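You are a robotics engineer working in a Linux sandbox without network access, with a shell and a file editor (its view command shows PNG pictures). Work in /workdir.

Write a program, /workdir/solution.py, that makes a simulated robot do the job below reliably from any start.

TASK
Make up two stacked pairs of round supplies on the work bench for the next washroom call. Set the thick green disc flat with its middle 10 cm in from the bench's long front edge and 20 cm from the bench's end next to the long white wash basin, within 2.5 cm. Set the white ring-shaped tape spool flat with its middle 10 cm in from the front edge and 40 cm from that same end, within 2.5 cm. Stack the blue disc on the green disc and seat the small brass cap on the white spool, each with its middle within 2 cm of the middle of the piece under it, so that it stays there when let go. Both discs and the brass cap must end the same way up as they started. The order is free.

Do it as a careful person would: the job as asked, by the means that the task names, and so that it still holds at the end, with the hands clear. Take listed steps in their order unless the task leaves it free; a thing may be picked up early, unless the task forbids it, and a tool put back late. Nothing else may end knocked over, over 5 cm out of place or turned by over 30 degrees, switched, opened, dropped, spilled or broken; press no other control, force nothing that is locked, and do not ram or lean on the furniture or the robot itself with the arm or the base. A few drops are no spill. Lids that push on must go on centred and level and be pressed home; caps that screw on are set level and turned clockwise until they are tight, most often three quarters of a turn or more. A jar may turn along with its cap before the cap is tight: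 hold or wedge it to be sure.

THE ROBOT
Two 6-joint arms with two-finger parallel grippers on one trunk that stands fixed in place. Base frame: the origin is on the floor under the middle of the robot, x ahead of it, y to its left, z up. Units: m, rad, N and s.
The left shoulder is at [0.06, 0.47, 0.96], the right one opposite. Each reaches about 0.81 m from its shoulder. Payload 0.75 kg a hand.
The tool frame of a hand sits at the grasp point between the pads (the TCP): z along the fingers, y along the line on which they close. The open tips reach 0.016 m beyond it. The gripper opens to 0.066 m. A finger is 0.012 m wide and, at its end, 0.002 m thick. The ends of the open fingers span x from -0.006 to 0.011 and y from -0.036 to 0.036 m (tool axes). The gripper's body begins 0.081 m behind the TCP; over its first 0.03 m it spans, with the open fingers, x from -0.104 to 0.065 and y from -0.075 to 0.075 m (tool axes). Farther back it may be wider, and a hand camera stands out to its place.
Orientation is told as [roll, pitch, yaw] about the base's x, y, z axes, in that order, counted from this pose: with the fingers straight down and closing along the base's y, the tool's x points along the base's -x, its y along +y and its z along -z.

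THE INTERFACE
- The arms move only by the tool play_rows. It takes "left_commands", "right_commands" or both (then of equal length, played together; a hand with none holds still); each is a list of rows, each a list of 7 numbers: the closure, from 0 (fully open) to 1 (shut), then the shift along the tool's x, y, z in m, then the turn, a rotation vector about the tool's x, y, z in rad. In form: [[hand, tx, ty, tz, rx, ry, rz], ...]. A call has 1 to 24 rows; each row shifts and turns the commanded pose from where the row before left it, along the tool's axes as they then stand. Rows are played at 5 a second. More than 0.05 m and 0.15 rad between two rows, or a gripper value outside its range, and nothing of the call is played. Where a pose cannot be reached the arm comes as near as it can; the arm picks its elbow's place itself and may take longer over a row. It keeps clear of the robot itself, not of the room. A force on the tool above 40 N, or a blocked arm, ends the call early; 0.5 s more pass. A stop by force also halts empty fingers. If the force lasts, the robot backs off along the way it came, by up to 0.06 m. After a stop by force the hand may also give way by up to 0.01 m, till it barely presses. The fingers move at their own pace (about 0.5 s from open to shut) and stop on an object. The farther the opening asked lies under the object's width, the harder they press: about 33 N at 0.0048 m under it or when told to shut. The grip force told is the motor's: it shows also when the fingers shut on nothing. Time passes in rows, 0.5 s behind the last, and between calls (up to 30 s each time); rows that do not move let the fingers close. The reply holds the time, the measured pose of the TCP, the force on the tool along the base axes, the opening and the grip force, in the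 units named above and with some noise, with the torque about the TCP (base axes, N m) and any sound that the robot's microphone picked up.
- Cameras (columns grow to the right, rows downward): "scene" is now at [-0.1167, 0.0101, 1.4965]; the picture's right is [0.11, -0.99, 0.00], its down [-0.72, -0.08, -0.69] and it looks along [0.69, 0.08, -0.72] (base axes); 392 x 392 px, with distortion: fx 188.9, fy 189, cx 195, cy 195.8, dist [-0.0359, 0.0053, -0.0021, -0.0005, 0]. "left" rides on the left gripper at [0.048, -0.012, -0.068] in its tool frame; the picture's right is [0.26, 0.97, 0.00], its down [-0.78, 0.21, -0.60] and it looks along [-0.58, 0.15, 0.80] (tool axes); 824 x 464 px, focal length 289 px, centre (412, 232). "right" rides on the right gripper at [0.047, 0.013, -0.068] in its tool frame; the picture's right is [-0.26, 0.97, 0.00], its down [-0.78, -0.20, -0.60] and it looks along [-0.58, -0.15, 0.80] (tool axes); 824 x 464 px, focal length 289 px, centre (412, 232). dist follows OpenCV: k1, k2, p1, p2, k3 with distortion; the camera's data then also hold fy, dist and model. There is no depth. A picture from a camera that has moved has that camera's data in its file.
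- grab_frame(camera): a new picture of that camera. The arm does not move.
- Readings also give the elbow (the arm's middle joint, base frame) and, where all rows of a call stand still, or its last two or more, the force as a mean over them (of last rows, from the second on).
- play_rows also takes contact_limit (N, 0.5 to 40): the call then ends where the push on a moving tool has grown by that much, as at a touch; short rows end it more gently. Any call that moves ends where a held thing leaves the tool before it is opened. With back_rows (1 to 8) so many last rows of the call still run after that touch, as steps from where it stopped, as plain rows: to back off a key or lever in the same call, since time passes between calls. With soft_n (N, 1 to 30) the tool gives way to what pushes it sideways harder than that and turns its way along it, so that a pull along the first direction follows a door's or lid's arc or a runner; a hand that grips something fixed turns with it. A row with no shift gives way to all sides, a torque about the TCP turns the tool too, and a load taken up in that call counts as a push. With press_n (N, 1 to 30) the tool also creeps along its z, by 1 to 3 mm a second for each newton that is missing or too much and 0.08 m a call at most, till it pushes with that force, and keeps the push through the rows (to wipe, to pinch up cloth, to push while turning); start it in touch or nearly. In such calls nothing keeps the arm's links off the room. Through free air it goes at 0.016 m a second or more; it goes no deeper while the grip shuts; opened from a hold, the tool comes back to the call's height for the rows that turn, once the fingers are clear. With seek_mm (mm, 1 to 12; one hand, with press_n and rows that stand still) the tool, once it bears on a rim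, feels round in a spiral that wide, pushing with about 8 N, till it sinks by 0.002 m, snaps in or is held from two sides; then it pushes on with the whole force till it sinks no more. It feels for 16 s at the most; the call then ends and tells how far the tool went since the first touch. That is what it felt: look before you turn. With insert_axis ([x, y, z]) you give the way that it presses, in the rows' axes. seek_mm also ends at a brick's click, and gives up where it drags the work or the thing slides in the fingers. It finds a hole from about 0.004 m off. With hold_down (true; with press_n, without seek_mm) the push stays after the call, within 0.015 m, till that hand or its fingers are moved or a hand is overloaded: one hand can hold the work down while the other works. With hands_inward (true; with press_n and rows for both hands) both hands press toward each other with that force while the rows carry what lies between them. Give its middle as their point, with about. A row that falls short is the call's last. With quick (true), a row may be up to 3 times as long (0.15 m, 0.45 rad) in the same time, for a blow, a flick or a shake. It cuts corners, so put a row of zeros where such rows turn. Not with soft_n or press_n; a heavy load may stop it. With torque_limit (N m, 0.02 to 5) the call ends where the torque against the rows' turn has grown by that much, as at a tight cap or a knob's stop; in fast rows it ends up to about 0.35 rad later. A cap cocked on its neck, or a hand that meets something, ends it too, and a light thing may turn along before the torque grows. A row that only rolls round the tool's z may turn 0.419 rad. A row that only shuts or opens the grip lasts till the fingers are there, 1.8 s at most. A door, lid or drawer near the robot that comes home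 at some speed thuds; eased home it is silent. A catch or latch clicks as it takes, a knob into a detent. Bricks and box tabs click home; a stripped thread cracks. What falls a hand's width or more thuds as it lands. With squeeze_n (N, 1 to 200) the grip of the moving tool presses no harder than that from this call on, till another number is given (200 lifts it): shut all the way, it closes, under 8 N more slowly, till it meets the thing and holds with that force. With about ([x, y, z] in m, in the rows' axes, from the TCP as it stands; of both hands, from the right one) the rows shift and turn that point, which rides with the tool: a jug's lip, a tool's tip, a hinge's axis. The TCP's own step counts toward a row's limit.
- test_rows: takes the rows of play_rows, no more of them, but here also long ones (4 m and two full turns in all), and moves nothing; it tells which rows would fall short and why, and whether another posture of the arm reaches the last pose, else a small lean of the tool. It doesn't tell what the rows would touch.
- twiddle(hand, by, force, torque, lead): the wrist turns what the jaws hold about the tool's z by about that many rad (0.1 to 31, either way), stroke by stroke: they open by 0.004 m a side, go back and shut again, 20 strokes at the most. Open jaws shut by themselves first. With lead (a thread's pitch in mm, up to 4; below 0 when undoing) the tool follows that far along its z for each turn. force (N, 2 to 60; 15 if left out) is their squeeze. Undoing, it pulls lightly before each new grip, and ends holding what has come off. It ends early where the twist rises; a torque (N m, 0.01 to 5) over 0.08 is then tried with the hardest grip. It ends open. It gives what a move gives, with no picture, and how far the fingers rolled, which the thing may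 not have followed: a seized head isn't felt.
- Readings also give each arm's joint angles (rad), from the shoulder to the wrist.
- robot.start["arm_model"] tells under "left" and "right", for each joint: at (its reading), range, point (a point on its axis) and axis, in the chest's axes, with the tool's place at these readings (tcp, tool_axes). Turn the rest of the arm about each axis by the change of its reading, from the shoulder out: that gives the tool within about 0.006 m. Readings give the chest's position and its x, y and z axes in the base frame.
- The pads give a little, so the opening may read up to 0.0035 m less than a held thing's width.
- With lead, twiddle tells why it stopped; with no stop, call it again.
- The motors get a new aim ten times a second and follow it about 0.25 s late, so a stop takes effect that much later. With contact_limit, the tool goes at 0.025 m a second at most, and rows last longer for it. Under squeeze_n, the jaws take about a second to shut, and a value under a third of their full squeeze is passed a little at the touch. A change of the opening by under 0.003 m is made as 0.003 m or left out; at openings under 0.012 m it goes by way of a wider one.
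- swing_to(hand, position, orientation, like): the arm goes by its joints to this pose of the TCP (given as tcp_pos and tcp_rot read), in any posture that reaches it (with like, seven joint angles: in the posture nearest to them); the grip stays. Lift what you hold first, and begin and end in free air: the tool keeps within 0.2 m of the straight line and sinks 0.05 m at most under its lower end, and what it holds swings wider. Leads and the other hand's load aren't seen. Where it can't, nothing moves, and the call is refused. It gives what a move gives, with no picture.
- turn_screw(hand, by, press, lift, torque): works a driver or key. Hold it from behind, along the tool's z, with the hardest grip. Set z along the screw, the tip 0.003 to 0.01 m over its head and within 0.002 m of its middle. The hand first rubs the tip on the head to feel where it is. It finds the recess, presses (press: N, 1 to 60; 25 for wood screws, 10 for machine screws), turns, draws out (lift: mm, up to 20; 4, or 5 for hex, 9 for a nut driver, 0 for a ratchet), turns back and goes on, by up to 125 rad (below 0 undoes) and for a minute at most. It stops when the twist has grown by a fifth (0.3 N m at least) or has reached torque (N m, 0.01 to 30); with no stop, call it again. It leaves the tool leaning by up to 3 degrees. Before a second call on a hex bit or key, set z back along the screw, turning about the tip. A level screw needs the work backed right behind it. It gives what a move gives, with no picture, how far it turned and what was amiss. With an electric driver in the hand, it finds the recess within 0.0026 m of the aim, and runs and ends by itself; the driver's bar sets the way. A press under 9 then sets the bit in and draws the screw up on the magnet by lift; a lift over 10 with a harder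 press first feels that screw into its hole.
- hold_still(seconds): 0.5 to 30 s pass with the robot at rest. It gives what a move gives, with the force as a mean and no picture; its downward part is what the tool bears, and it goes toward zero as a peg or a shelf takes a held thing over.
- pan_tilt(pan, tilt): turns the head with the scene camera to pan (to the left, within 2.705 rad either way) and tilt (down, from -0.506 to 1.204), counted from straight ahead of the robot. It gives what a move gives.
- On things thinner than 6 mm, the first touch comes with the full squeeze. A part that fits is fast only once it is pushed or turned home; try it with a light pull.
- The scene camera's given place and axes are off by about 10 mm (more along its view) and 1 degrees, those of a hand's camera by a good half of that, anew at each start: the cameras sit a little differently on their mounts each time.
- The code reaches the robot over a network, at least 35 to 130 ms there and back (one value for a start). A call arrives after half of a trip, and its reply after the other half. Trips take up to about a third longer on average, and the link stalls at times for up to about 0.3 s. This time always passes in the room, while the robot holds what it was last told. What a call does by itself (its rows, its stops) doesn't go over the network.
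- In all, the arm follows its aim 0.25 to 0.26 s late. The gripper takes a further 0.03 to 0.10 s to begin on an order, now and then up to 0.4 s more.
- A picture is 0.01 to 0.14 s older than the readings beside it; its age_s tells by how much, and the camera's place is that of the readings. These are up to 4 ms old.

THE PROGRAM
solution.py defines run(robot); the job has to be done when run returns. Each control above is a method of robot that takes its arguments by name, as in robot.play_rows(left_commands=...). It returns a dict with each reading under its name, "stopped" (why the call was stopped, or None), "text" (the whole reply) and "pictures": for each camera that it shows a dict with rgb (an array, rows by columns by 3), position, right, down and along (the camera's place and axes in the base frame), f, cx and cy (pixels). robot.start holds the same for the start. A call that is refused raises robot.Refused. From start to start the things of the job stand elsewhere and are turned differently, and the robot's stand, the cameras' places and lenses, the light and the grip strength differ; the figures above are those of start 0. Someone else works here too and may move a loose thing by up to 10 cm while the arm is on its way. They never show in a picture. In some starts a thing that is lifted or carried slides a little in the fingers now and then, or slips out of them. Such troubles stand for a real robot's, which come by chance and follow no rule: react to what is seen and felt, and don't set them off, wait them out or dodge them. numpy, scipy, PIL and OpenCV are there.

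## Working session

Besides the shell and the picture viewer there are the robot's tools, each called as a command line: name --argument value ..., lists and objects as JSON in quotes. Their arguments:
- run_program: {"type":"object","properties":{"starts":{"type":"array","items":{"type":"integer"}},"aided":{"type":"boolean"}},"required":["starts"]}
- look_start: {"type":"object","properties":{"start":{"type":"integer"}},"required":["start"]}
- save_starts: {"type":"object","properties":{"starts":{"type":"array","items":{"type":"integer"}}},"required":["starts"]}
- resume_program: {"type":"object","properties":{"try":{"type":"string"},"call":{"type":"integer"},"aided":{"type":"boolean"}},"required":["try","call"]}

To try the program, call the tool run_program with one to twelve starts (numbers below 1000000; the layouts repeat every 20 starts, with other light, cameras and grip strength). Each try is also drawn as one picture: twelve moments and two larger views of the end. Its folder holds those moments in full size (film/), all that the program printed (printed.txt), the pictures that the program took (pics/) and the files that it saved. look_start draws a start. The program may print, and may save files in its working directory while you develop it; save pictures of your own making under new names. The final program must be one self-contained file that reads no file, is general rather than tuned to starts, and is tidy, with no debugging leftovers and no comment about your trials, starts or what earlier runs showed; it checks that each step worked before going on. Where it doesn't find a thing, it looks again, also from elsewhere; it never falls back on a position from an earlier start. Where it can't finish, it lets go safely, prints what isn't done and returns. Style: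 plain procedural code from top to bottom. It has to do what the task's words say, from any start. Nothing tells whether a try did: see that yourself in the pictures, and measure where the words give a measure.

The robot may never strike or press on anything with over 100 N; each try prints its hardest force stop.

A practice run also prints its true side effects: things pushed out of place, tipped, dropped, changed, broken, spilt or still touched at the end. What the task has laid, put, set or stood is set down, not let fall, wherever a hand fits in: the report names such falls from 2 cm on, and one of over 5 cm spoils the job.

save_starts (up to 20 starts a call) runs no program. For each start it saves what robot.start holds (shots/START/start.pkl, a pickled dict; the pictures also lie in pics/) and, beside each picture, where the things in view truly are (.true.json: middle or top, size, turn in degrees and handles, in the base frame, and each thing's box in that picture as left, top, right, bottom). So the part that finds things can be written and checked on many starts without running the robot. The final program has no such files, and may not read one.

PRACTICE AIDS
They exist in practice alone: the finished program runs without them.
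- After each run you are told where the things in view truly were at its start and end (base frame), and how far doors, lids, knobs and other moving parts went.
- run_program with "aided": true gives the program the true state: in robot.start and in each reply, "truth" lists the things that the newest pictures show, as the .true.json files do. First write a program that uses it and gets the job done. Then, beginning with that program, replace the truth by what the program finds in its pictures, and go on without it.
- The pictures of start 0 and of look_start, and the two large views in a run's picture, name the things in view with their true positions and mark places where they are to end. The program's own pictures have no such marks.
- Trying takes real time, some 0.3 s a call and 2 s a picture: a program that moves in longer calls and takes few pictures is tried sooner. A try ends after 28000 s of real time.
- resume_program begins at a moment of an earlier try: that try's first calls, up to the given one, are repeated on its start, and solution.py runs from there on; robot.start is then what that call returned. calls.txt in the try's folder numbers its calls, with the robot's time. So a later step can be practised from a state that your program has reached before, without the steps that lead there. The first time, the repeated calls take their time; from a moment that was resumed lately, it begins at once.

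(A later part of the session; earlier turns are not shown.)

```bash
cd /workdir; cat dev/p_head.py dev/p_arm.py
```

```text
"""Stack the blue disc on the green disc and the brass cap on the white spool, at their places on the bench.

A piece's place is the middle of its underside, in the base frame. Units: m, rad, N, pixels.
"""
from types import SimpleNamespace

import cv2
import numpy as np
from scipy import ndimage
from scipy.spatial.transform import Rotation

HANDS = ("left", "right")
UP = np.array([0.0, 0.0, 1.0])
FINGERS_DOWN = np.diag([-1.0, 1.0, -1.0])
JOINTS = [0, 1, 3, 4, 5, 6]
SHOULDER, ELBOW = 1, 2
FULL_OPENING = 0.066
TIP = 0.016
SQUEEZE = 20
MOST_STRETCH = 0.996

# The pieces, upper ones first. width: where it is gripped; tip_gap: of the fingertips over its underside;
# shapes: the outlines it may show, each made of convex parts, each of rings (radius, height, corners, yaw);
# cuts: values of its likeness map that set it off from the bench; bleed: how far its colour spreads, in pixels.
PIECES = {
    "cap": SimpleNamespace(
        label="brass cap", radius=0.013, height=0.019, width=0.020, tip_gap=0.009, hole=0, cuts=[0.2], bleed=0.0,
        shapes=[[[(0.0129, 0, 6, yaw), (0.0129, 0.008, 6, yaw)], [(0.0099, 0.008), (0.0099, 0.0186)]]
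                for yaw in (0, 0.52)]),
    "blue": SimpleNamespace(
        label="blue disc", radius=0.022, height=0.018, width=0.043, tip_gap=0.005, hole=0, cuts=[0.2], bleed=0.45,
        shapes=[[[(0.0197, 0), (0.0216, 0.0019), (0.0216, 0.0155), (0.0193, 0.018)]]]),
    "spool": SimpleNamespace(
        label="white spool", radius=0.022, height=0.0145, width=0.043, tip_gap=0.0035, hole=0.0115,
        cuts=[0.65, 0.78, 0.9, 1.02], bleed=0.2,
        shapes=[[[(0.0216, 0.0115), (0.0187, 0.0145)]],
                [[(0.0187, 0), (0.0216, 0.003), (0.0216, 0.0115), (0.0187, 0.0145)]]]),
    "green": SimpleNamespace(
        label="green disc", radius=0.026, height=0.022, width=0.051, tip_gap=0.006, hole=0, cuts=[0.13], bleed=0.45,
        shapes=[[[(0.0237, 0), (0.0255, 0.0018), (0.0255, 0.019), (0.0227, 0.022)]]]),
}

# The stacks: lower piece, upper piece, and how far from the basin's end of the bench they are to stand.
STACKS = (("green", "blue", 0.20), ("spool", "cap", 0.40))
FROM_FRONT = 0.10

# Where the hands look over the bench from, as hand, position and tilt; the first two always, the rest at need.
VIEWPOINTS = (("left", (0.40, 0.24, 1.10), 0.45), ("right", (0.42, -0.22, 1.06), 0.40),
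              ("left", (0.44, 0.10, 1.04), 0.45), ("right", (0.44, -0.32, 1.04), 0.30),
              ("left", (0.44, 0.36, 1.04), 0.45), ("right", (0.44, -0.08, 1.04), 0.45),
              ("left", (0.48, 0.22, 1.06), 0.60), ("right", (0.48, -0.20, 1.06), 0.60))


class Trouble(Exception):
    """A step did not work out."""


# ---------------------------------------------------------------- geometry

def turn(vector):
    return cv2.Rodrigues(np.asarray(vector, float))[0]


def turn_vector(matrix):
    return Rotation.from_matrix(matrix).as_rotvec()


def tool_axes(tilt, yaw):
    """The tool's axes with the fingers leaning by tilt from straight down, toward the bearing yaw."""
    return turn([0, 0, yaw]) @ turn([0, -tilt, 0]) @ FINGERS_DOWN


def flat_distance(a, b):
    return float(np.hypot(a[0] - b[0], a[1] - b[1]))


def circle(radius, height, corners=32, yaw=0.0):
    angles = yaw + np.arange(corners) * 2 * np.pi / corners
    return np.c_[radius * np.cos(angles), radius * np.sin(angles), np.full(corners, height)]


def read_pose(reading, hand):
    axes = Rotation.from_euler("xyz", reading[hand + "_tcp_rot"]).as_matrix() @ FINGERS_DOWN
    return np.array(reading[hand + "_tcp_pos"]), axes


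def camera_axes(picture):
    return Rotation.from_matrix(np.c_[picture["right"], picture["down"], picture["along"]]).as_matrix()


# ---------------------------------------------------------------- the arms

def describe_arm(start, hand):
    """All that is kept about one arm: its chain, its hand camera and what is learnt about both."""
    model = start["arm_model"][hand]
    chest = np.array(start["chest axes"]).T
    points = np.array(model["point"])[JOINTS] @ chest.T + start["chest position"]
    spins = np.array(model["axis"])[JOINTS] @ chest.T
    tcp = chest @ model["tcp"] + start["chest position"]
    position, axes = read_pose(start, hand)
    picture = start["pictures"][hand]
    eye, mount = axes.T @ (np.array(picture["position"]) - position), axes.T @ camera_axes(picture)
    upper, fore = points[2] - points[1], points[4] - points[2]
    bend = np.arccos(upper @ fore / np.linalg.norm(upper) / np.linalg.norm(fore))
    at = np.array(model["at"])[JOINTS]
    return SimpleNamespace(
        hand=hand, points=points, spins=spins / np.linalg.norm(spins, axis=1)[:, None], at=at, tcp=tcp,
        axes=chest @ Rotation.from_matrix(np.array(model["tool_axes"]).T).as_matrix(),
        shoulder=points[1], reach=np.linalg.norm(upper) + np.linalg.norm(fore),
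        hand_length=np.linalg.norm(tcp - points[4]), straight=at[ELBOW] - bend,
        aim=(position, axes), closure=0.0, held=None, held_at=None, level=None, resting=False,
        lag_rising=np.array([-0.003, 0.010, -0.008, -0.002, 0.000, -0.002]),
        lag_falling=np.array([0.003, 0.046, 0.015, 0.002, 0.008, 0.002]),
        given_eye=eye, given_mount=mount, eye=eye, mount=mount, eye_match=0.0, twist=np.eye(3), twist_doubt=0.06)


def forward(arm, joints):
    """The tool's position, axes and Jacobian at these joint angles."""
    rotation, shift = np.eye(3), np.zeros(3)
    spins, points = [], []
    for spin, point, angle in zip(arm.spins, arm.points, joints - arm.at):
        spins.append(rotation @ spin)
        points.append(rotation @ point + shift)
        step = turn(spin * angle)
        shift = shift + rotation @ (point - step @ point)
        rotation = rotation @ step
    position = rotation @ arm.tcp + shift
    spins = np.array(spins)
    return position, rotation @ arm.axes, np.c_[np.cross(spins, position - np.array(points)), spins].T


def inverse(arm, position, axes, joints, still_shoulder=False):
    """The joint angles near the given ones for this pose; with a still shoulder the tool's pitch gives way."""
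    joints = joints.copy()
    for _ in range(30):
        now, now_axes, jacobian = forward(arm, joints)
        error = np.r_[position - now, turn_vector(axes @ now_axes.T)]
        weights = np.r_[np.ones(3), np.full(3, 0.02 if still_shoulder else 0.3)]
        jacobian = jacobian * weights[:, None]
        if still_shoulder:
            jacobian[:, SHOULDER] = 0
        step = np.linalg.solve(jacobian.T @ jacobian + 1e-6 * np.eye(6), jacobian.T @ (error * weights))
        step *= min(1.0, 0.2 / max(np.abs(step).max(), 1e-9))
        joints += step
        joints[ELBOW] = max(joints[ELBOW], arm.straight + 0.05)
        if np.abs(step).max() < 1e-4:
            break
    return joints


def wrist_of(arm, pose):
    """The wrist's place for this pose of the tool, counted from the shoulder."""
    return pose[0] - arm.hand_length * pose[1][:, 2] - arm.shoulder


def within_reach(arm, pose):
    """The pose, drawn level toward the shoulder as far as the arm needs to get there."""
    wrist = wrist_of(arm, pose)
    share = np.sqrt((MOST_STRETCH * arm.reach) ** 2 - wrist[2] ** 2) / np.hypot(*wrist[:2])
    return pose[0] - max(0.0, 1 - share) * wrist * [1, 1, 0], pose[1]


def joints_of(job, arm, pose):
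    return inverse(arm, *pose, np.array(job.reading[arm.hand + "_joint angles"])[JOINTS])


def tcp_of(job, arm):
    return read_pose(job.reading, arm.hand)[0]


def opening_of(job, arm):
    return job.reading[arm.hand + "_opening"]


def rows_between(start, end, closure):
    shift, spin = end[0] - start[0], turn_vector(start[1].T @ end[1])
    count = int(max(np.linalg.norm(shift) / 0.045, np.linalg.norm(spin) / 0.14)) + 1
    return [[float(closure), *((start[1] @ turn(spin * i / count)).T @ shift / count).tolist(),
             *(spin / count).tolist()] for i in range(count)]


def play(job, arm, rows, end, **options):
    """Play rows that lead the commanded pose to end. Tells why the robot stopped early, if it did."""
    for first in range(0, len(rows), 24):
        job.reading = job.robot.play_rows(**{arm.hand + "_commands": rows[first:first + 24]}, **options)
        if job.reading["stopped"]:
            arm.aim = read_pose(job.reading, arm.hand)
            return job.reading["stopped"]
    arm.aim = end
    return None


def still_rows(arm, count):
    return [[float(arm.closure), 0, 0, 0, 0, 0, 0]] * count


def move_once(job, arm, target, step, trim, in_free_air=True):
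    """Go straight to a pose as it is read, leading each joint by its friction lag. A trim spares the shoulder."""
    position, axes = read_pose(job.reading, arm.hand)
    joints = first = joints_of(job, arm, (position, axes))
    lag = joints - joints_of(job, arm, arm.aim)
    target = within_reach(arm, target)
    if trim:
        end = forward(arm, inverse(arm, *target, joints, still_shoulder=True))[:2]
        trim = np.linalg.norm(turn_vector(end[1].T @ target[1])) < 0.025
        target = end if trim else target
    way, spin = target[0] - position, turn_vector(axes.T @ target[1])
    count = int(max(np.linalg.norm(way) / step, np.linalg.norm(spin) / (5 * step))) + 1
    path = []
    for share in np.arange(1, count + 1) / count:
        ahead = inverse(arm, *within_reach(arm, (position + share * way, axes @ turn(spin * share))), joints, trim)
        path += list(np.linspace(joints, ahead, int(abs(ahead - joints)[ELBOW] / (5 * step)) + 2)[1:])
        joints = ahead
    rows, aim, joints = [], arm.aim, first
    for index, ahead in enumerate(path):
        pull = np.clip((ahead - joints) / 0.003, -1, 1)
        lag = lag + np.abs(pull) * (np.where(pull > 0, arm.lag_rising, arm.lag_falling) - lag)
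        for wanted in ([joints, ahead] if index == 0 and len(path) > 1 else [ahead]):
            command = wanted - lag
            command[ELBOW] = max(command[ELBOW], arm.straight + 0.08)
            following = forward(arm, command)[:2]
            rows += rows_between(aim, following, arm.closure)
            aim = following
        joints = ahead
    stopped = play(job, arm, rows + still_rows(arm, 1), aim)
    if in_free_air and not stopped:
        learn_lag(job, arm, first, pull)
    return stopped


def learn_lag(job, arm, before, pull):
    joints = joints_of(job, arm, read_pose(job.reading, arm.hand))
    lag = joints - joints_of(job, arm, arm.aim)
    slid = np.abs(joints - before) > 0.004
    rising = np.where(slid, pull > 0.9, lag < arm.lag_rising)
    falling = np.where(slid, pull < -0.9, lag > arm.lag_falling)
    surprise = np.clip(rising * (lag - arm.lag_rising) + falling * (lag - arm.lag_falling), -0.02, 0.02)
    arm.lag_rising = arm.lag_rising + surprise * np.where(rising, 0.6, 0.2)
    arm.lag_falling = np.maximum(arm.lag_falling + surprise * np.where(falling, 0.6, 0.2), arm.lag_rising + 0.002)


def move(job, arm, pose, tolerance=0.012, step=0.025):
    """Bring the tool to a true pose along a straight line, and correct it till it is there."""
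    arm.resting = False
    target = within_reach(arm, (pose[0], arm.twist.T @ pose[1]))
    error = np.linalg.norm(tcp_of(job, arm) - target[0])
    for _ in range(6):
        stopped = move_once(job, arm, target, step, trim=error < 0.012)
        check_grip(job, arm)
        error = np.linalg.norm(tcp_of(job, arm) - target[0])
        if error < tolerance or (error > 0.03 and not stopped):
            break
    if error > tolerance + 0.008:
        raise Trouble(f"the {arm.hand} hand stays {error:.3f} m off its way")


def relax(job, arm):
    """Command the pose at which the arm stays where it is without pushing."""
    joints = joints_of(job, arm, read_pose(job.reading, arm.hand))
    end = forward(arm, joints - (arm.lag_rising + arm.lag_falling) / 2)[:2]
    play(job, arm, rows_between(arm.aim, end, arm.closure), end)


def set_opening(job, arm, opening):
    arm.closure = max(0.0, 1 - opening / FULL_OPENING)
    play(job, arm, still_rows(arm, 4), arm.aim, squeeze_n=SQUEEZE)


def grips(job, arm, name):
    return abs(opening_of(job, arm) - PIECES[name].width) < 0.008


def check_grip(job, arm):
    if arm.held and not grips(job, arm, arm.held):
        name, arm.held = arm.held, None
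        raise Trouble(f"the {PIECES[name].label} slipped out of the {arm.hand} hand")
```

```bash
cd /workdir; cat dev/p_see.py
```

```text
# ---------------------------------------------------------------- pictures

def camera_rays(picture, pixels):
    """Unit rays through these pixels, in the camera's axes."""
    matrix = np.array([[picture["f"], 0, picture["cx"]], [0, picture.get("fy", picture["f"]), picture["cy"]], [0, 0, 1]])
    flat = cv2.undistortPoints(np.array(pixels, float).reshape(-1, 1, 2), matrix,
                               np.array(picture.get("dist", np.zeros(5)), float)).reshape(-1, 2)
    rays = np.c_[flat, np.ones(len(flat))]
    return rays / np.linalg.norm(rays, axis=1)[:, None]


def square_to_room(picture, guess, doubt, hidden=None):
    """The camera's axes, near the guess, in which the picture's straight lines run along the room's three axes."""
    grey = cv2.cvtColor(picture["rgb"], cv2.COLOR_RGB2GRAY)
    lines = cv2.createLineSegmentDetector().detect((255 * (grey / 255) ** 0.7).astype(np.uint8))[0]
    if lines is None:
        return guess
    lines = lines.reshape(-1, 4)
    length = np.hypot(*(lines[:, 2:] - lines[:, :2]).T)
    keep = length > picture["f"] / 16
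    if hidden is not None:
        keep &= sample(hidden, (lines[:, :2] + lines[:, 2:]) / 2) < 0.5
    if keep.sum() < 6:
        return guess
    ends = camera_rays(picture, lines[keep, :2]), camera_rays(picture, lines[keep, 2:])
    normals, middles = np.cross(*ends), ends[0] + ends[1]
    normals /= np.linalg.norm(normals, axis=1)[:, None]
    middles /= np.linalg.norm(middles, axis=1)[:, None]
    noise = 0.003 + 0.35 / np.minimum(length[keep], 200)
    axes, each = guess, np.arange(len(noise))
    for slack in np.r_[1.5 * doubt * 0.7 ** np.arange(10), 0, 0, 0]:
        across = np.sqrt(1 - np.minimum((middles @ axes.T) ** 2, 0.98))
        errors = normals @ axes.T / across
        nearest = np.abs(errors).argmin(axis=1)
        errors = errors[each, nearest]
        slopes = np.cross(normals @ axes.T, np.eye(3)[nearest]) / across[each, nearest][:, None]
        weights = 1 / noise ** 2 / (1 + (errors / (1.5 * noise + slack)) ** 2) ** 2
        axes = turn(-np.linalg.solve((slopes.T * weights) @ slopes + np.eye(3) / doubt ** 2,
                                     slopes.T @ (weights * errors) + turn_vector(axes @ guess.T) / doubt ** 2)) @ axes
    return axes


def sample(image, pixels):
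    return ndimage.map_coordinates(image, [pixels[..., 1], pixels[..., 0]], order=1, mode="nearest")


def project(view, points):
    seen = (points - view.position) @ view.axes
    return seen[..., :2] / np.maximum(seen[..., 2:], 0.005) * view.focal + view.centre


def likeness_maps(rgb):
    """For each piece, how much each pixel looks like it, once the colour cast is taken out."""
    image = cv2.GaussianBlur(rgb.astype(np.float32), (0, 0), 0.7)
    few = image[::4, ::4].reshape(-1, 3)
    few = few[few.mean(axis=1) >= np.median(few.mean(axis=1))]
    cast = np.median(few / (few.mean(axis=1)[:, None] + 1), axis=0)
    red, green, blue = cv2.split(image / (cast / cast.mean()))
    return {"green": (green - np.maximum(red, blue)) / (green + 12),
            "blue": (blue - np.maximum(red, green)) / (blue + 12),
            "cap": 0.7 * np.minimum(1.5 * (green - blue), red - blue) / (np.maximum(red, green) + 12),
            "spool": np.minimum(np.minimum(red, green), blue) / (np.median(few) + 60)}


def nearest_edges(image, pixels, normals, span):
    """How far out along each normal the image falls most steeply, and by how much it falls there."""
    steps = np.arange(-span - 1.5, span + 1.51, 0.5)
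    profiles = sample(image, pixels[:, None] + steps[None, :, None] * normals[:, None])
    falls = profiles[:, :-4] - profiles[:, 4:]
    steps = steps[2:-2]
    best = (falls * (1 - 0.5 * (steps / (span + 1)) ** 2))[:, 1:-1].argmax(axis=1) + 1
    before, peak, after = (falls[np.arange(len(best)), best + k] for k in (-1, 0, 1))
    fine = np.clip(0.5 * (before - after) / np.minimum(before - 2 * peak + after, -1e-6), -1, 1)
    return steps[best] + 0.5 * fine, peak


def border_points(view, corners, spacing):
    """Points along the closed line through the corners, with their outward normals in the picture."""
    pixels = project(view, corners)
    sides = np.roll(pixels, -1, axis=0) - pixels
    lengths = np.linalg.norm(sides, axis=1) + 1e-9
    walked = np.r_[0, np.cumsum(lengths)]
    count = int(np.clip(walked[-1] / spacing, 16, 120))
    stops = (np.arange(count) + 0.5) * walked[-1] / count
    side = np.searchsorted(walked, stops) - 1
    share = ((stops - walked[side]) / lengths[side])[:, None]
    points = corners[side] * (1 - share) + np.roll(corners, -1, axis=0)[side] * share
    normals = (sides[:, ::-1] * [1, -1] / lengths[:, None])[side]
    outward = np.sign(np.sum(normals * (project(view, points) - pixels.mean(axis=0))))
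    return points, normals * outward


# ---------------------------------------------------------------- the fingers in the picture

def finger_outline(side, opening, back):
    """The corners of a finger's outline as its camera sees it, from the tip to so far back (tool axes)."""
    inner = opening / 2
    return np.array([[-0.0052 - 0.33 * back, side * (inner + 0.08 * back), TIP - back],
                     [-0.0052, side * inner, TIP], [0.0052, side * inner, TIP],
                     [0.0052, side * (inner + 0.0008), TIP],
                     [0.0052 + 0.23 * back, side * (inner + 0.0008 + 0.32 * back), TIP - back]])


def tool_view(picture, eye, mount):
    return SimpleNamespace(position=eye, axes=mount, focal=picture["f"],
                           centre=np.array([picture["cx"], picture["cy"]]))


def finger_mask(arm, picture, opening):
    """The pixels that the fingers hide, with a margin."""
    mask = np.zeros(picture["rgb"].shape[:2], np.uint8)
    view = tool_view(picture, arm.eye, arm.mount)
    for side in (-1, 1):
        corners = project(view, finger_outline(side, opening, 0.03))
        for end, root in ((0, 1), (4, 3)):
            way = corners[end] - corners[root]
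            corners[end] = corners[root] + 1500 * way / np.linalg.norm(way)
        cv2.fillPoly(mask, [np.round(corners).astype(np.int32)], 1)
    margin = 9 if arm.eye_match else 61
    return cv2.dilate(mask, np.ones((margin, margin), np.uint8)).astype(np.float32)


def find_eye(arm, picture, opening):
    """Learn how the camera truly sits on the hand from where it sees the fingertips, if they show clearly."""
    dark = -np.log(cv2.GaussianBlur(picture["rgb"].mean(axis=2).astype(np.float32), (0, 0), 0.7) + 60)
    view = tool_view(picture, arm.eye, arm.mount)
    grid = np.mgrid[-70:71:1.5, -70:71:1.5].reshape(2, -1).T
    fingers = []
    for side in (-1, 1):
        points, normals = border_points(view, finger_outline(side, opening, 0.02), 3)
        keep = points[:, 2] > TIP - 0.019
        points, normals = points[keep], normals[keep]
        pixels = project(view, points) + grid[:, None]
        contrast = sample(dark, pixels - 4 * normals) - sample(dark, pixels + 4 * normals)
        fingers.append((points, normals, pixels[np.minimum(contrast, 0.3).mean(axis=1).argmax()]))
    points, normals, targets = (np.vstack(part) for part in zip(*fingers))
    strength = np.ones(len(points))
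    for span in (8, 6, 4, 3, 2, 2):
        change = fit_shift(view, points, normals, targets, strength, span / 3, TIP * UP)[0]
        back = turn(-change[3] * UP)
        view.position, view.axes = back @ (view.position - change[:3]), back @ view.axes
        pixels = project(view, points)
        offsets, fall = nearest_edges(dark, pixels, normals, span)
        targets, strength = pixels + offsets[:, None] * normals, np.clip(fall / 0.15, 0, 1)
    match = np.mean((np.abs(offsets) < 1.2) & (fall > 0.04))
    if match > max(0.88, arm.eye_match) and np.linalg.norm(view.position - arm.given_eye) < 0.03:
        arm.eye, arm.mount, arm.eye_match = view.position, view.axes, match


def fit_shift(view, points, normals, targets, strength, slack, middle=None):
    """The shift of the points (and their turn about the upright through middle) that lays them on the targets' edges."""
    change = np.zeros(4)
    for _ in range(4):
        sweep = np.zeros_like(points) if middle is None else np.cross(UP, points - middle)
        moved = points + change[:3] + change[3] * sweep
        pixels = project(view, moved)
        slopes = np.stack([np.sum((project(view, moved + 1e-5 * way) - pixels) * normals, axis=1) / 1e-5
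                           for way in (*np.eye(3), sweep)], axis=1)
        errors = np.sum((targets - pixels) * normals, axis=1)
        weights = strength / (1 + (errors / (slack if change.any() else 4 * slack)) ** 2)
        stiffness = (slopes.T * weights) @ slopes + np.diag([1e3, 1e3, 1e3, 3])
        change += np.linalg.solve(stiffness, slopes.T @ (weights * errors))
    return change, stiffness


# ---------------------------------------------------------------- the pieces in the picture

def hulls(view, shape, place, yaw):
    """For each convex part of a shape, the corners on its silhouette."""
    found = []
    for part in shape:
        corners = place + np.vstack([circle(*ring) for ring in part]) @ turn(yaw * UP).T
        found.append(corners[cv2.convexHull(project(view, corners).astype(np.float32), returnPoints=False)[:, 0]])
    return found


def outline(view, name, shape, place, yaw):
    """Points on the edges of a piece, with the normals that lead off it."""
    piece, parts = PIECES[name], hulls(view, shape, place, yaw)
    edges = []
    for part in parts:
        points, normals = border_points(view, part, 3)
        for other in parts:
            if other is not part:
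                polygon = project(view, other).astype(np.float32)
                free = [cv2.pointPolygonTest(polygon, tuple(pixel), False) < 0 for pixel in project(view, points)]
                points, normals = points[free], normals[free]
        edges.append((points, normals))
    if piece.hole:
        points, normals = border_points(view, place + circle(piece.hole, piece.height), 3)
        edges.append((points, -normals))
    return [np.vstack(part) for part in zip(*edges)]


def in_sight(view, pixels):
    size = np.array(view.hidden.shape[::-1])
    return (pixels > 3).all(axis=-1) & (pixels < size - 4).all(axis=-1) & (sample(view.hidden, pixels) < 0.5)


def fit_piece(view, name, shape, place):
    """Lay a piece's outline on the picture's edges, from a first guess. None if it does not lie on them."""
    piece, image, yaw = PIECES[name], view.maps[name], 0.0
    for span in (12, 9, 7, 5, 3, 2, 1.5, 1.5):
        points, normals = outline(view, name, shape, place, yaw)
        pixels = project(view, points)
        size = np.ptp(pixels, axis=0).max()
        shown = in_sight(view, pixels)
        if shown.mean() < 0.3 or not 8 < size < 400 or (place - view.position) @ view.axes[:, 2] < 0.03:
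            return None
        points, normals, pixels = points[shown], normals[shown], pixels[shown]
        span *= np.clip(size / 60, 0.5, 2) if span > 2 else 1
        offsets, fall = nearest_edges(image, pixels, normals, span)
        if np.median(fall) < 0.03:
            return None
        offsets -= piece.bleed
        change, stiffness = fit_shift(view, points, normals, pixels + offsets[:, None] * normals,
                                      np.clip(fall / 0.1, 0, 1), max(0.6, span / 4), place if name == "cap" else None)
        place, yaw = place + change[:3], yaw + np.clip(change[3], -0.2, 0.2)
    inside, outside = (sample(image, pixels + way * normals) for way in (-2, 3))
    on_edge = np.clip(fall / 0.05, 0, 1) / (1 + (offsets / (0.8 + size / 150)) ** 4)
    match = np.mean(on_edge * (inside > 0.8 * piece.cuts[0]))
    if match < 0.62 or np.median(inside - outside) < 0.15:
        return None
    distance = np.linalg.norm(place - view.position)
    doubt = np.sqrt(np.linalg.eigvalsh(np.linalg.inv(stiffness)[:3, :3])[-1]) + 0.01 * distance
    return SimpleNamespace(place=place, shape=shape, yaw=yaw, score=match * shown.mean() ** 0.3, doubt=doubt,
                           distance=distance)


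def blob_places(view, name):
    """Where a piece would have to be to make each patch of its colour."""
    piece = PIECES[name]
    for cut in piece.cuts:
        patches = ((view.maps[name] > cut) & (view.hidden < 0.5)).astype(np.uint8)
        for contour in cv2.findContours(patches, cv2.RETR_LIST, cv2.CHAIN_APPROX_NONE)[0]:
            hull = cv2.convexHull(contour)
            moments = cv2.moments(hull)
            if moments["m00"] < 60 or cv2.contourArea(contour) < 0.6 * moments["m00"]:
                continue
            ray = camera_rays(view.picture, [moments["m10"] / moments["m00"], moments["m01"] / moments["m00"]])[0]
            solid_angle = (moments["m00"] + len(contour) / 2) * ray[2] ** 3 / view.focal ** 2
            ray = view.axes @ ray
            heights = [ring[1] for part in piece.shapes[0] for ring in part]
            face = np.pi * piece.width ** 2 / 4 * -ray[2] + piece.width * np.ptp(heights) * np.hypot(*ray[:2])
            if ray[2] < -0.15:
                yield view.position + ray * np.sqrt(face / solid_angle) - UP * (min(heights) + max(heights)) / 2


def on_the_bench(job, view, place, slack):
    """Whether a piece might stand here, as far as the bench is known."""
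    low, high = (0.7, 1.0) if view.level is None else (view.level, view.level + PIECES["green"].height)
    if job.corner is not None:
        along, inward = bench_axes(job) @ (place - job.corner)
        if min(along, inward) < -slack or inward > 0.3 + slack:
            return False
    return low - slack < place[2] < high + slack and 0.4 < place[0] < 0.85


def find_piece(job, view, name, expected):
    """The best fit for a piece, tried where it is expected and on the patches of its colour."""
    def likely(place, slack):
        if name == view.held:
            return np.linalg.norm(place - view.tcp) < 0.04
        return on_the_bench(job, view, place, slack)

    tried = []
    for guess in [*expected, *blob_places(view, name)]:
        distance = np.linalg.norm(guess - view.position)
        if likely(guess, 0.01 + 0.15 * distance) and all(np.linalg.norm(guess - old) > 0.03 * distance for old in tried):
            tried.append(guess)
    fits = [fit_piece(view, name, shape, guess) for guess in tried for shape in PIECES[name].shapes]
    fits = [fit for fit in fits if fit and likely(fit.place, 0.008 + 2 * fit.doubt)
            and (fit.score > 0.75 or any(np.linalg.norm(fit.place - place) < 0.02 for place in expected))]
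    return max(fits, key=lambda fit: fit.score, default=None)


def settle(job, view, name, fit):
    """Move a fit along the line of sight toward the level that the piece rests on, as far as that is surer."""
    ray = (fit.place - view.position) / fit.distance
    on_bench = rest = fit.place + ray * (view.level - fit.place[2]) / ray[2]
    for other, place in job.places.items():
        on_top = on_bench + ray * PIECES[other].height / ray[2]
        beside = flat_distance(place, on_bench) > PIECES[other].radius + PIECES[name].radius
        higher = fit.place[2] > view.level + PIECES[other].height / 2
        fits_on = PIECES[other].width > PIECES[name].width and flat_distance(place, on_top) < PIECES[other].radius
        if fits_on and (higher or not beside):
            rest = on_top
    share = fit.doubt ** 2 / (fit.doubt ** 2 + (0.004 / ray[2]) ** 2)
    fit.place = fit.place + share * (rest - fit.place)
    fit.doubt = fit.doubt * np.sqrt(1 - share) + 0.01 * fit.distance


def take_view(job, arm):
    """A new picture from a hand's camera, with the true pose of that camera and of the tool."""
    picture = job.robot.grab_frame(camera=arm.hand)["pictures"][arm.hand]
    axes = camera_axes(picture) @ arm.given_mount.T
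    tcp = np.array(picture["position"]) - axes @ arm.given_eye
    if arm.eye_match < 0.98 and arm.closure == 0:
        find_eye(arm, picture, opening_of(job, arm))
    hidden = finger_mask(arm, picture, opening_of(job, arm))
    true_axes = square_to_room(picture, arm.twist @ axes @ arm.mount, arm.twist_doubt, hidden) @ arm.mount.T
    arm.twist, arm.twist_doubt = true_axes @ axes.T, 0.02
    view = tool_view(picture, tcp + true_axes @ arm.eye, true_axes @ arm.mount)
    view.picture, view.hidden, view.maps = picture, hidden, likeness_maps(picture["rgb"])
    view.tcp, view.tool, view.held, view.level = tcp, true_axes, arm.held, arm.level
    return view


def look(job, arm):
    """Take a view and find the pieces in it. Their known places give way to sharper or clearly different ones."""
    view = take_view(job, arm)
    view.found = {}
    for name in sorted(PIECES, key=lambda name: name != arm.held):
        expected = [job.last_seen[name]] if name in job.last_seen else []
        fit = find_piece(job, view, name, [view.tcp + view.tool @ arm.held_at] if name == arm.held else expected)
        if fit:
            view.found[name] = fit
            for hull in hulls(view, fit.shape, fit.place, fit.yaw):
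                corners = np.round(project(view, hull)).astype(np.int32)
                cv2.fillPoly(view.hidden, [corners], 1)
                cv2.polylines(view.hidden, [corners], True, 1, 7)
    standing = {name: fit for name, fit in view.found.items() if name != arm.held}
    if arm.level is None:
        heights = [fit.place[2] for name, fit in standing.items() if name != "cap"]
        if not heights:
            return view
        view.level = arm.level = float(np.median(heights))
    for name, fit in reversed(standing.items()):
        settle(job, view, name, fit)
        if (name not in job.places or fit.doubt < job.doubts[name] + 0.002
                or fit.doubt < 0.008 and flat_distance(fit.place, job.places[name]) > 0.004 + 2.5 * fit.doubt):
            job.places[name], job.last_seen[name], job.doubts[name] = fit.place, fit.place, fit.doubt
    return view


# ---------------------------------------------------------------- the bench in the picture

def bench_axes(job):
    """The ways along the bench's front edge, away from the basin, and inward from that edge."""
    return np.array([job.along, np.cross(job.along, UP)])


def find_edge(view, start, outward, stretch):
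    """Sweep the stretch from a start on the bench's top outward: where it first lies along an edge, or None."""
    steps = np.arange(0, 0.45, 0.001)
    pixels = project(view, start + steps[:, None, None] * outward + np.linspace(0, 1, 60)[:, None] * stretch)
    image = np.log(cv2.GaussianBlur(view.picture["rgb"].astype(np.float32), (0, 0), 0.8) + 20)
    colours = np.stack([sample(channel, pixels) for channel in cv2.split(image)], axis=-1)
    shown = in_sight(view, pixels)
    strengths = []
    for near, far, both in zip(colours, colours[4:], shown[:-4] & shown[4:]):
        if both.sum() >= 15:
            strengths.append(np.percentile(np.abs(far - near)[both].max(axis=1), 40))
        elif len(strengths) < 20:
            strengths.append(0.0)
        else:
            break
    for index, strength in enumerate(strengths[:-4]):
        if strength > 0.15 and strength >= max(strengths[index:index + 4]):
            return start + steps[index + 2] * outward + stretch / 2
    return None


def measure_bench(job, arm, view):
    """Note where this view shows the bench's front edge and its end, and set the goals by all such points."""
    if view.level is None or not job.places:
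        return
    xs, ys, _ = np.array(list(job.places.values())).T
    beside = np.clip(view.position[1], ys.min(), max(ys.min(), ys.max() - 0.15))
    front = find_edge(view, np.array([xs.min(), beside, view.level]), np.array([-1.0, 0, 0]), np.array([0, 0.15, 0]))
    if front is not None:
        job.front_points.append(front)
    if not job.front_points:
        return
    fronts = np.array(job.front_points)
    middle = np.median(fronts, axis=0)
    if arm.hand == "right":
        end = find_edge(view, np.array([middle[0] + 0.012, ys.min(), view.level]), np.array([0, -1.0, 0]),
                        np.array([0.1, 0, 0]))
        if end is not None:
            job.end_points.append(end)
    if job.end_points:
        offsets = fronts - middle
        job.along = np.array([offsets[:, 0] @ offsets[:, 1] / (offsets[:, 1] @ offsets[:, 1] + 0.02), 1, 0])
        job.along /= np.linalg.norm(job.along)
        job.corner = middle + job.along * (job.along @ (np.median(job.end_points, axis=0) - middle))
        job.goals = {lower: job.corner + [from_end, FROM_FRONT] @ bench_axes(job) for lower, _, from_end in STACKS}
```

```bash
cd /workdir; cat dev/p_do.py; cat dev/dbg.py
```

```text
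# ---------------------------------------------------------------- planning

def grasp_pose(name, place, tilt, yaw):
    """The tool's pose with its fingertips low at both sides of a piece, a little past its middle."""
    axes = tool_axes(tilt, yaw)
    lean = np.sin(tilt) * np.array([0.006 * np.cos(yaw), 0.006 * np.sin(yaw), 0.0052])
    return place + lean + UP * PIECES[name].tip_gap - TIP * axes[:, 2], axes


def raised(pose, up, back=0.0):
    """The pose lifted by up, and drawn back along the fingers by back."""
    return pose[0] + up * UP - back * pose[1][:, 2], pose[1]


def hover(pose):
    return raised(pose, 0.065 + 0.05 * pose[1][2, 2], 0.05)


def open_width(name):
    return min(FULL_OPENING, PIECES[name].width + 0.022)


def hand_points(opening):
    """Points on the outside of the fingers, and on the lowest parts of the hand and its camera (tool axes)."""
    fingers = [[across * (0.0052 + 0.33 * back), side * (opening / 2 + 0.001 + outer * 0.33 * back), TIP - back]
               for back in np.arange(0, 0.061, 0.006) for side in (-1, 1) for across in (-1, 1) for outer in (0, 1)]
    rail = [[0.03, y, z] for y in np.linspace(-0.08, 0.08, 9) for z in (-0.06, -0.08, -0.1)]
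    camera = [[x, y, z] for x, z in ((0.045, -0.062), (0.065, -0.072), (0.068, -0.09), (0.068, -0.11))
              for y in (-0.028, 0, 0.028)]
    return np.array(fingers + rail + camera)


def bearing_of(arm, place):
    return np.arctan2(place[1] - arm.shoulder[1], place[0] - arm.shoulder[0])


def best_yaw(arm, name, place, tilt, places):
    """The cost and yaw of the best grasp at this tilt: within reach and clear of the other pieces."""
    points = hand_points(open_width(name))
    others = [(PIECES[other], spot) for other, spot in places.items()
              if other != name and flat_distance(spot, place) > 0.02]
    bearing = bearing_of(arm, place)
    options = [(np.inf, bearing)]
    for swerve in np.radians(np.arange(-90, 91, 15)):
        pose = grasp_pose(name, place, tilt, bearing + swerve)
        stretch = max(np.linalg.norm(wrist_of(arm, on_the_way)) for on_the_way in (pose, hover(pose))) / arm.reach
        hand = pose[0] + points @ pose[1].T
        gap = min((np.maximum(np.hypot(*(hand - spot)[:, :2].T) - piece.radius, hand[:, 2] - spot[2] - piece.height).min()
                   for piece, spot in others), default=1.0)
        if stretch < MOST_STRETCH and gap > 0.002:
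            cost = (max(0, stretch - 0.92) / 0.03) ** 2 + (max(0, 0.014 - gap) / 0.004) ** 2 + (swerve / 0.7) ** 2
            options.append((cost, bearing + swerve))
    return min(options)


def plan_carry(job, name, origin, target, places):
    """The hand, tilt and yaws that carry a piece best from origin to target, or None."""
    plans = []
    for arm in job.arms.values():
        if max(flat_distance(origin, arm.shoulder), flat_distance(target, arm.shoulder)) > arm.reach + arm.hand_length:
            continue
        for tilt in np.radians(np.arange(20, 51, 5)):
            (cost_up, yaw_up), (cost_down, yaw_down) = (best_yaw(arm, name, end, tilt, places) for end in (origin, target))
            cost = cost_up + cost_down + 2 * ((tilt - 0.35) / 0.3) ** 2
            if cost < np.inf:
                plans.append(SimpleNamespace(cost=cost, arm=arm, name=name, origin=origin, target=target, tilt=tilt,
                                             yaw_up=yaw_up, yaw_down=yaw_down, support=None, final=False))
    return min(plans, key=lambda plan: plan.cost, default=None)


def at_goal(job, lower):
    """Whether a lower piece stands at its goal; once it is set there, the two hands' views may differ a little."""
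    slack = 0.017 if lower in job.set_down else 0.008
    return lower in job.places and flat_distance(job.places[lower], job.goals[lower]) < slack


def stacked(job, lower, upper):
    return lower in job.places and upper in job.places and flat_distance(job.places[lower], job.places[upper]) < 0.013


def finished(job, name):
    return any(at_goal(job, lower) and (name == lower or name == upper and stacked(job, lower, upper))
               for lower, upper, _ in STACKS)


def destination(job, name):
    """Where a piece is to end, and on what."""
    for lower, upper, _ in STACKS:
        if name == upper:
            below = job.places[lower] if at_goal(job, lower) else job.goals[lower]
            return below + UP * PIECES[lower].height, lower
    return job.goals[name], None


def crowding(job, name, place, room):
    """The other pieces that would be nearer than room to this one at that place."""
    return [other for other, spot in job.places.items()
            if other != name and flat_distance(spot, place) < PIECES[name].radius + PIECES[other].radius + room]


def lying_on(job, name):
    return [other for other in crowding(job, name, job.places[name], -0.006) if PIECES[other].width < PIECES[name].width]


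def shoulder_distance(job, place):
    return min(flat_distance(place, arm.shoulder) for arm in job.arms.values())


def free_spots(job, name, origin):
    """Places on the bench where a piece is in nobody's way, the handiest first."""
    target = destination(job, name)[0]
    spots = [job.corner + [along, inward] @ bench_axes(job)
             for along in np.arange(0.06, 0.7, 0.02) for inward in np.arange(0.05, 0.15, 0.02)]
    spots = [spot for spot in spots if not crowding(job, name, spot, 0.035) and flat_distance(spot, origin) > 0.025
             and all(flat_distance(spot, goal) > 0.085 for goal in job.goals.values())
             and shoulder_distance(job, spot) < 0.69]
    return sorted(spots, key=lambda spot: flat_distance(spot, origin) + 0.5 * flat_distance(spot, target)
                  + 2 * max(0, shoulder_distance(job, spot) - 0.65))


def plan_aside(job, name):
    """A plan to set a piece aside, at a spot from where it can go on to its end with ease."""
    origin, (target, support) = job.places[name], destination(job, name)
    later = {**job.places, **job.goals} if support else job.places
    plans = []
    for spot in free_spots(job, name, origin)[:30]:
        plan = plan_carry(job, name, origin, spot, job.places)
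        onward = plan and plan_carry(job, name, spot, target, later)
        if onward:
            plans.append((plan.cost + onward.cost + 20 * flat_distance(origin, spot), len(plans), plan))
        if len(plans) == 8:
            break
    return min(plans)[2] if plans else None


def plan_home(job, name):
    """A plan to bring a piece to its end, if all is ready there."""
    target, support = destination(job, name)
    if (support and not at_goal(job, support)) or set(crowding(job, name, target, 0.02)) - {support}:
        return None
    plan = plan_carry(job, name, job.places[name], target, job.places)
    if plan is None or plan.cost > 8 + 10 * job.asides[name]:
        return None
    plan.support, plan.final = support, True
    return plan


def next_plan(job):
    """What to carry next. Far pieces come nearer first, while the bench is free for a flat hand."""
    lowers, uppers, _ = zip(*STACKS)
    open_names = [name for name in lowers + uppers if name in job.places and not finished(job, name)]
    loose = [name for name in open_names if not lying_on(job, name)]
    far = [name for name in loose if name in uppers and shoulder_distance(job, job.places[name]) > 0.715]
    in_the_way = [other for name in open_names if name in lowers
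                  for other in lying_on(job, name) + crowding(job, name, job.goals[name], 0.02) if other in loose]
    ready = [name for name in loose if name in lowers or at_goal(job, destination(job, name)[1])]
    for planner, names in ((plan_aside, far), (plan_home, loose), (plan_aside, in_the_way + ready + loose)):
        for name in names:
            plan = planner(job, name)
            if plan:
                return plan
    return None


# ---------------------------------------------------------------- the steps

def overview_pose(hand, position, tilt):
    """A pose that has the front edge of the bench run across the hand's picture."""
    return np.array(position), tool_axes(tilt, -0.26 if hand == "left" else 0.26)


def rest_pose(hand):
    return overview_pose(hand, (0.36, 0.38 if hand == "left" else -0.38, 1.12), 0.35)


def rest(job, arm):
    if not arm.resting:
        move(job, arm, rest_pose(arm.hand), tolerance=0.03)
        arm.resting = True


def make_room(job, arm):
    for other in job.arms.values():
        if other is not arm:
            rest(job, other)


def get_ready(job):
    """Bring both hands to rest by a move that also tells what pose is commanded."""
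    for arm in job.arms.values():
        position, axes = rest_pose(arm.hand)
        angles = Rotation.from_matrix(axes @ FINGERS_DOWN).as_euler("xyz")
        try:
            job.reading = job.robot.swing_to(hand=arm.hand, position=position.tolist(), orientation=angles.tolist())
            arm.aim = read_pose(job.reading, arm.hand) if job.reading["stopped"] else (position, axes)
        except job.robot.Refused:
            rest(job, arm)
        set_opening(job, arm, FULL_OPENING)
        arm.resting = True


def survey(job):
    """Find all pieces anew, and the bench if it isn't known yet, from as many viewpoints as it takes."""
    job.places = {}
    bench_known = job.corner is not None
    for count, (hand, position, tilt) in enumerate(VIEWPOINTS, 1):
        arm = job.arms[hand]
        make_room(job, arm)
        move(job, arm, overview_pose(hand, position, tilt), tolerance=0.03)
        view = look(job, arm)
        if not bench_known:
            measure_bench(job, arm, view)
        ready = bench_known or (min(len(job.front_points), len(job.end_points)) >= 2
                                and all(arm.eye_match for arm in job.arms.values()))
        if count >= 2 and ready and len(job.places) == len(PIECES):
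            return
    if job.corner is None:
        raise Trouble("the bench's corner is not to be seen")


def sighting(view, name):
    if name not in view.found:
        raise Trouble(f"the {PIECES[name].label} is not where it was")
    return view.found[name].place


def pick_up(job, plan):
    """Grip a piece. False if it turns out to stand elsewhere, so that the plan has to be made again."""
    arm, name = plan.arm, plan.name
    make_room(job, arm)
    pose = grasp_pose(name, plan.origin, plan.tilt, plan.yaw_up)
    move(job, arm, hover(pose))
    set_opening(job, arm, open_width(name))
    for up, back in ((0.012, 0.018), (0, 0)):
        place = sighting(look(job, arm), name)
        if flat_distance(place, plan.origin) > 0.012:
            move(job, arm, hover(pose))
            return False
        pose = grasp_pose(name, place, plan.tilt, plan.yaw_up)
        move(job, arm, raised(pose, up, back), tolerance=0.003, step=0.01)
    for _ in range(3):
        view = look(job, arm)
        place = sighting(view, name)
        pose = grasp_pose(name, place, plan.tilt, plan.yaw_up)
        if np.linalg.norm(pose[0] - view.tcp) < 0.0035:
            break
        if flat_distance(pose[0], view.tcp) > 0.012:
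            raise Trouble(f"the {PIECES[name].label} is not between the fingers")
        move(job, arm, pose, tolerance=0.002, step=0.01)
    arm.level = place[2] - sum(PIECES[other].height for other in job.places if name in lying_on(job, other))
    set_opening(job, arm, 0)
    if not grips(job, arm, name):
        raise Trouble(f"the fingers missed the {PIECES[name].label}")
    arm.held, arm.held_at = name, view.tool.T @ (place - view.tcp) * [1, 0, 1]
    job.set_down.discard(name)
    del job.places[name]
    return True


def holding_pose(arm, place, tilt, yaw):
    """The tool's pose that brings the held piece to this place."""
    axes = tool_axes(tilt, yaw)
    return place - axes @ arm.held_at, axes


def carry_height(job, arm, origin, target):
    """How high the held piece has to go: low, but over all that stands along its way."""
    way = np.linspace(origin, target, 30)
    near = {other for point in way for other in crowding(job, arm.held, point, 0.03)}
    tops = [job.places[other][2] + PIECES[other].height + 0.014 for other in near]
    return max([arm.level + 0.02] + tops)


def carry(job, plan):
    """Lift the held piece a little, and bring it over its target."""
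    arm = plan.arm
    origin = tcp_of(job, arm) + tool_axes(plan.tilt, plan.yaw_up) @ arm.held_at
    height = carry_height(job, arm, origin, plan.target)
    lifted = raised(holding_pose(arm, origin, plan.tilt, plan.yaw_up), 0.75 * (height - origin[2]), 0.3 * (height - origin[2]))
    move(job, arm, lifted, tolerance=0.005, step=0.01)
    move(job, arm, holding_pose(arm, np.r_[plan.target[:2], height], plan.tilt, plan.yaw_down), tolerance=0.006, step=0.015)


def aim_held(job, plan):
    """See how the held piece sits in the hand now, and where exactly it is to go."""
    arm = plan.arm
    view = look(job, arm)
    if arm.held in view.found:
        arm.held_at = view.tool.T @ (view.found[arm.held].place - view.tcp)
    if plan.support:
        top = sighting(view, plan.support) + UP * PIECES[plan.support].height
        if flat_distance(top, plan.target) > 0.015:
            raise Trouble(f"the {PIECES[plan.support].label} has been moved")
        plan.target = top
    else:
        plan.target = np.r_[plan.target[:2], arm.level]
    if set(crowding(job, arm.held, plan.target, 0.005)) - {plan.support}:
        raise Trouble(f"the place for the {PIECES[arm.held].label} is taken")
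    return plan.target - view.tcp - view.tool @ arm.held_at


def touch_down(job, arm, gap):
    """Lower the held piece by the gap under it, and on till it bears."""
    for depth in [gap + 0.004] + [0.005] * 3:
        position, axes = read_pose(job.reading, arm.hand)
        move_once(job, arm, (position - depth * UP, axes), 0.005, trim=False, in_free_air=False)
        if position[2] - tcp_of(job, arm)[2] < depth - 0.003:
            break
    relax(job, arm)


def let_go(job, arm, opening):
    """Open the fingers and draw the hand back up."""
    arm.held = None
    set_opening(job, arm, opening)
    position, axes = read_pose(job.reading, arm.hand)
    pose = position, arm.twist @ axes
    if arm.level is not None and position[2] < arm.level + 0.07:
        move(job, arm, raised(pose, 0.02, 0.01), step=0.01)
        move(job, arm, hover(pose), step=0.015)
    set_opening(job, arm, FULL_OPENING)


def put_down(job, plan):
    """Centre the held piece just over its target, set it down and see that it stays there."""
    arm, name = plan.arm, plan.name
    way = aim_held(job, plan)
    for _ in range(3):
        move(job, arm, holding_pose(arm, plan.target + 0.006 * UP, plan.tilt, plan.yaw_down), tolerance=0.002, step=0.01)
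        way = aim_held(job, plan)
        if np.hypot(*way[:2]) < (0.0025 if plan.support else 0.005):
            break
    touch_down(job, arm, max(0.0, -way[2]))
    job.last_seen[name] = plan.target
    let_go(job, arm, open_width(name))
    if flat_distance(sighting(look(job, arm), name), plan.target) < 0.008 and plan.final:
        job.set_down.add(name)


def carry_aside(job, arm):
    """Bring the held piece to a free spot and set it down there."""
    axes = arm.twist @ read_pose(job.reading, arm.hand)[1]
    tilt, yaw = np.arccos(-axes[2, 2]), np.arctan2(axes[1, 2], axes[0, 2])
    for spot in free_spots(job, arm.held, tcp_of(job, arm) + axes @ arm.held_at):
        cost, yaw_down = best_yaw(arm, arm.held, spot, tilt, job.places)
        if cost < 6:
            plan = SimpleNamespace(arm=arm, name=arm.held, target=spot, tilt=tilt, yaw_up=yaw, yaw_down=yaw_down,
                                   support=None, final=False)
            carry(job, plan)
            put_down(job, plan)
            return


def free_hands(job):
    """Set down what a hand still holds, on a free spot if it can get there, and draw the open hands up."""
    for arm in job.arms.values():
        if arm.held:
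            try:
                carry_aside(job, arm)
            except Trouble as trouble:
                print(f"Note: {trouble}.")
        if arm.held:
            touch_down(job, arm, max(0.0, tcp_of(job, arm)[2] - arm.level - 0.02))
        if not arm.resting:
            let_go(job, arm, max(opening_of(job, arm) + 0.022, 0.05))


def inspect(job, lower, upper):
    """Look at a stack afresh from close by, and from its sides if that does not show both of its pieces."""
    place = job.places.pop(lower) + UP * PIECES[lower].height
    del job.places[upper]
    arm = min(job.arms.values(), key=lambda arm: flat_distance(place, arm.shoulder))
    make_room(job, arm)
    for swerve in (0, 0.4, -0.4):
        move(job, arm, raised(grasp_pose(upper, place, 0.6, bearing_of(arm, place) + swerve), 0.02, 0.08))
        look(job, arm)
        if lower in job.places and upper in job.places:
            return
    raise Trouble(f"the {PIECES[upper].label} is not to be seen on the {PIECES[lower].label}")


def left_over(job):
    return [piece.label for name, piece in PIECES.items() if not (job.goals and finished(job, name))]


def work(job):
    """Carry piece after piece, till a fresh look shows that all is in place or that nothing more can be done."""
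    lost = True
    for _ in range(30):
        try:
            if lost:
                free_hands(job)
                survey(job)
            surveyed, lost = lost, False
            plan = next_plan(job)
            if plan:
                if pick_up(job, plan):
                    carry(job, plan)
                    put_down(job, plan)
                    job.asides[plan.name] += not plan.final
            elif not left_over(job):
                for lower, upper, _ in STACKS:
                    inspect(job, lower, upper)
                if not left_over(job):
                    return
            elif surveyed:
                return
            else:
                lost = True
        except (Trouble, job.robot.Refused) as trouble:
            print(f"Note: {trouble}.")
            lost = True


def run(robot):
    job = SimpleNamespace(
        robot=robot, reading=robot.start, arms={hand: describe_arm(robot.start, hand) for hand in HANDS},
        places={}, doubts={}, last_seen={}, front_points=[], end_points=[], corner=None, along=None, goals={},
        asides=dict.fromkeys(PIECES, 0), set_down=set())
    try:
        get_ready(job)
        work(job)
        free_hands(job)
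        for arm in job.arms.values():
            rest(job, arm)
    except (Trouble, robot.Refused) as trouble:
        print(f"Stopped: {trouble}.")
    print(f"Not in place: {', '.join(left_over(job))}." if left_over(job) else "Both stacks are in place.")


# ---- debugging wrappers
import pickle, traceback
np.set_printoptions(precision=1,suppress=True,linewidth=220)
NM={'rim block':'green','cistern tablet':'blue','thread tape spool':'spool','brass stop end':'cap'}
LOG=[];OUT=[]
def say(*a): OUT.append(' '.join(str(x) for x in a))
def _wrap():
    g=globals();o={k:g[k] for k in('move_once','look','next_plan','relax','set_opening','run','measure_bench')}
    def move_once(job,arm,target,step,trim,in_free_air=True):
        h=arm.hand;q0=joints_of(job,arm,read_pose(job.reading,h));p0=tcp_of(job,arm)
        st=o['move_once'](job,arm,target,step,trim,in_free_air);q=joints_of(job,arm,read_pose(job.reading,h))
        if q[2]<.75: say('      dq',(q-q0)[[1,2,4]]*1e3,'lag',(q-joints_of(job,arm,arm.aim))[[1,2,4]]*1e3,'rise',arm.lag_rising[[1,2,4]]*1e3,'fall',arm.lag_falling[[1,2,4]]*1e3)
        say('  %5.1f move'%job.reading['clock'],h[0],target[0]*1e3,'trim' if trim else '' if in_free_air else 'TOUCH %s'%((tcp_of(job,arm)-p0)*1e3),'err',(tcp_of(job,arm)-target[0])*1e3,'elb %.2f'%job.reading[h+'_joint angles'][3],'F',job.reading[h+'_wrist_force'],'op',job.reading[h+'_opening'],(st or '')[:70],job.reading.get('sound') or '')
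        return st
    def relax(job,arm):
        b=tcp_of(job,arm);o['relax'](job,arm);say('        relax',(tcp_of(job,arm)-b)*1e3,job.reading[arm.hand+'_wrist_force'],job.reading['stopped'] or '')
    def set_opening(job,arm,w):
        b=tcp_of(job,arm);o['set_opening'](job,arm,w);say('        opening',round(w,4),opening_of(job,arm),job.reading[arm.hand+'_grasp_force'],(tcp_of(job,arm)-b)*1e3,job.reading['stopped'] or '')
    def look(job,arm):
        gf=job.robot.grab_frame;box={}
        class R:
            def grab_frame(s,camera): box['r']=gf(camera=camera);return box['r']
        real=job.robot;job.robot=R()
        pre=pickle.dumps((arm,job.reading,job.places,job.doubts,job.last_seen,job.corner,job.along))
        try: v=o['look'](job,arm)
        finally: job.robot=real
        T={NM[t['name']]:np.r_[t['centre'][:2],t['foot_top_z'][0]] for t in box['r'].get('truth',[]) if t['name'] in NM}
        LOG.append(dict(pre=pre,p=v.picture,T=T))
        s=''
        for n,f in v.found.items(): s+=' |%s %s%s %.2f d%.0f'%(n,np.round(f.place*1e3).astype(int),np.round((f.place-T[n])*1e3).astype(int) if n in T else '',f.score,f.doubt*1e3)
        if arm.held in v.found: s+=' held_at %s'%(v.tool.T@(v.found[arm.held].place-v.tcp)*1e3)
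        say('        LOOK',len(LOG)-1,arm.hand[0],'tw',np.degrees(turn_vector(arm.twist)),'eye %.2f'%arm.eye_match,s)
        return v
    def measure_bench(job,arm,view):
        o['measure_bench'](job,arm,view);say('        bench',np.array(job.front_points).reshape(-1,3)[:,0]*1e3,np.array(job.end_points).reshape(-1,3)[:,1]*1e3,{k:v*1e3 for k,v in job.goals.items()})
    def next_plan(job):
        p=o['next_plan'](job)
        say('PLAN',p and (p.name,p.arm.hand,p.origin*1e3,p.target*1e3,p.support,'tilt %.0f yaw %.0f %.0f cost %.1f'%(*np.degrees([p.tilt,p.yaw_up,p.yaw_down]),p.cost)))
        return p
    def run(robot):
        try: o['run'](robot)
        finally:
            open('trace.txt','w').write('\n'.join(OUT)+'\n');pickle.dump(LOG,open('log.pkl','wb'))
    import builtins
    def pr(*a): say('PRINT',*a);builtins.print(*a)
    g.update(move_once=move_once,look=look,next_plan=next_plan,relax=relax,set_opening=set_opening,run=run,measure_bench=measure_bench,print=pr)
_wrap()
```

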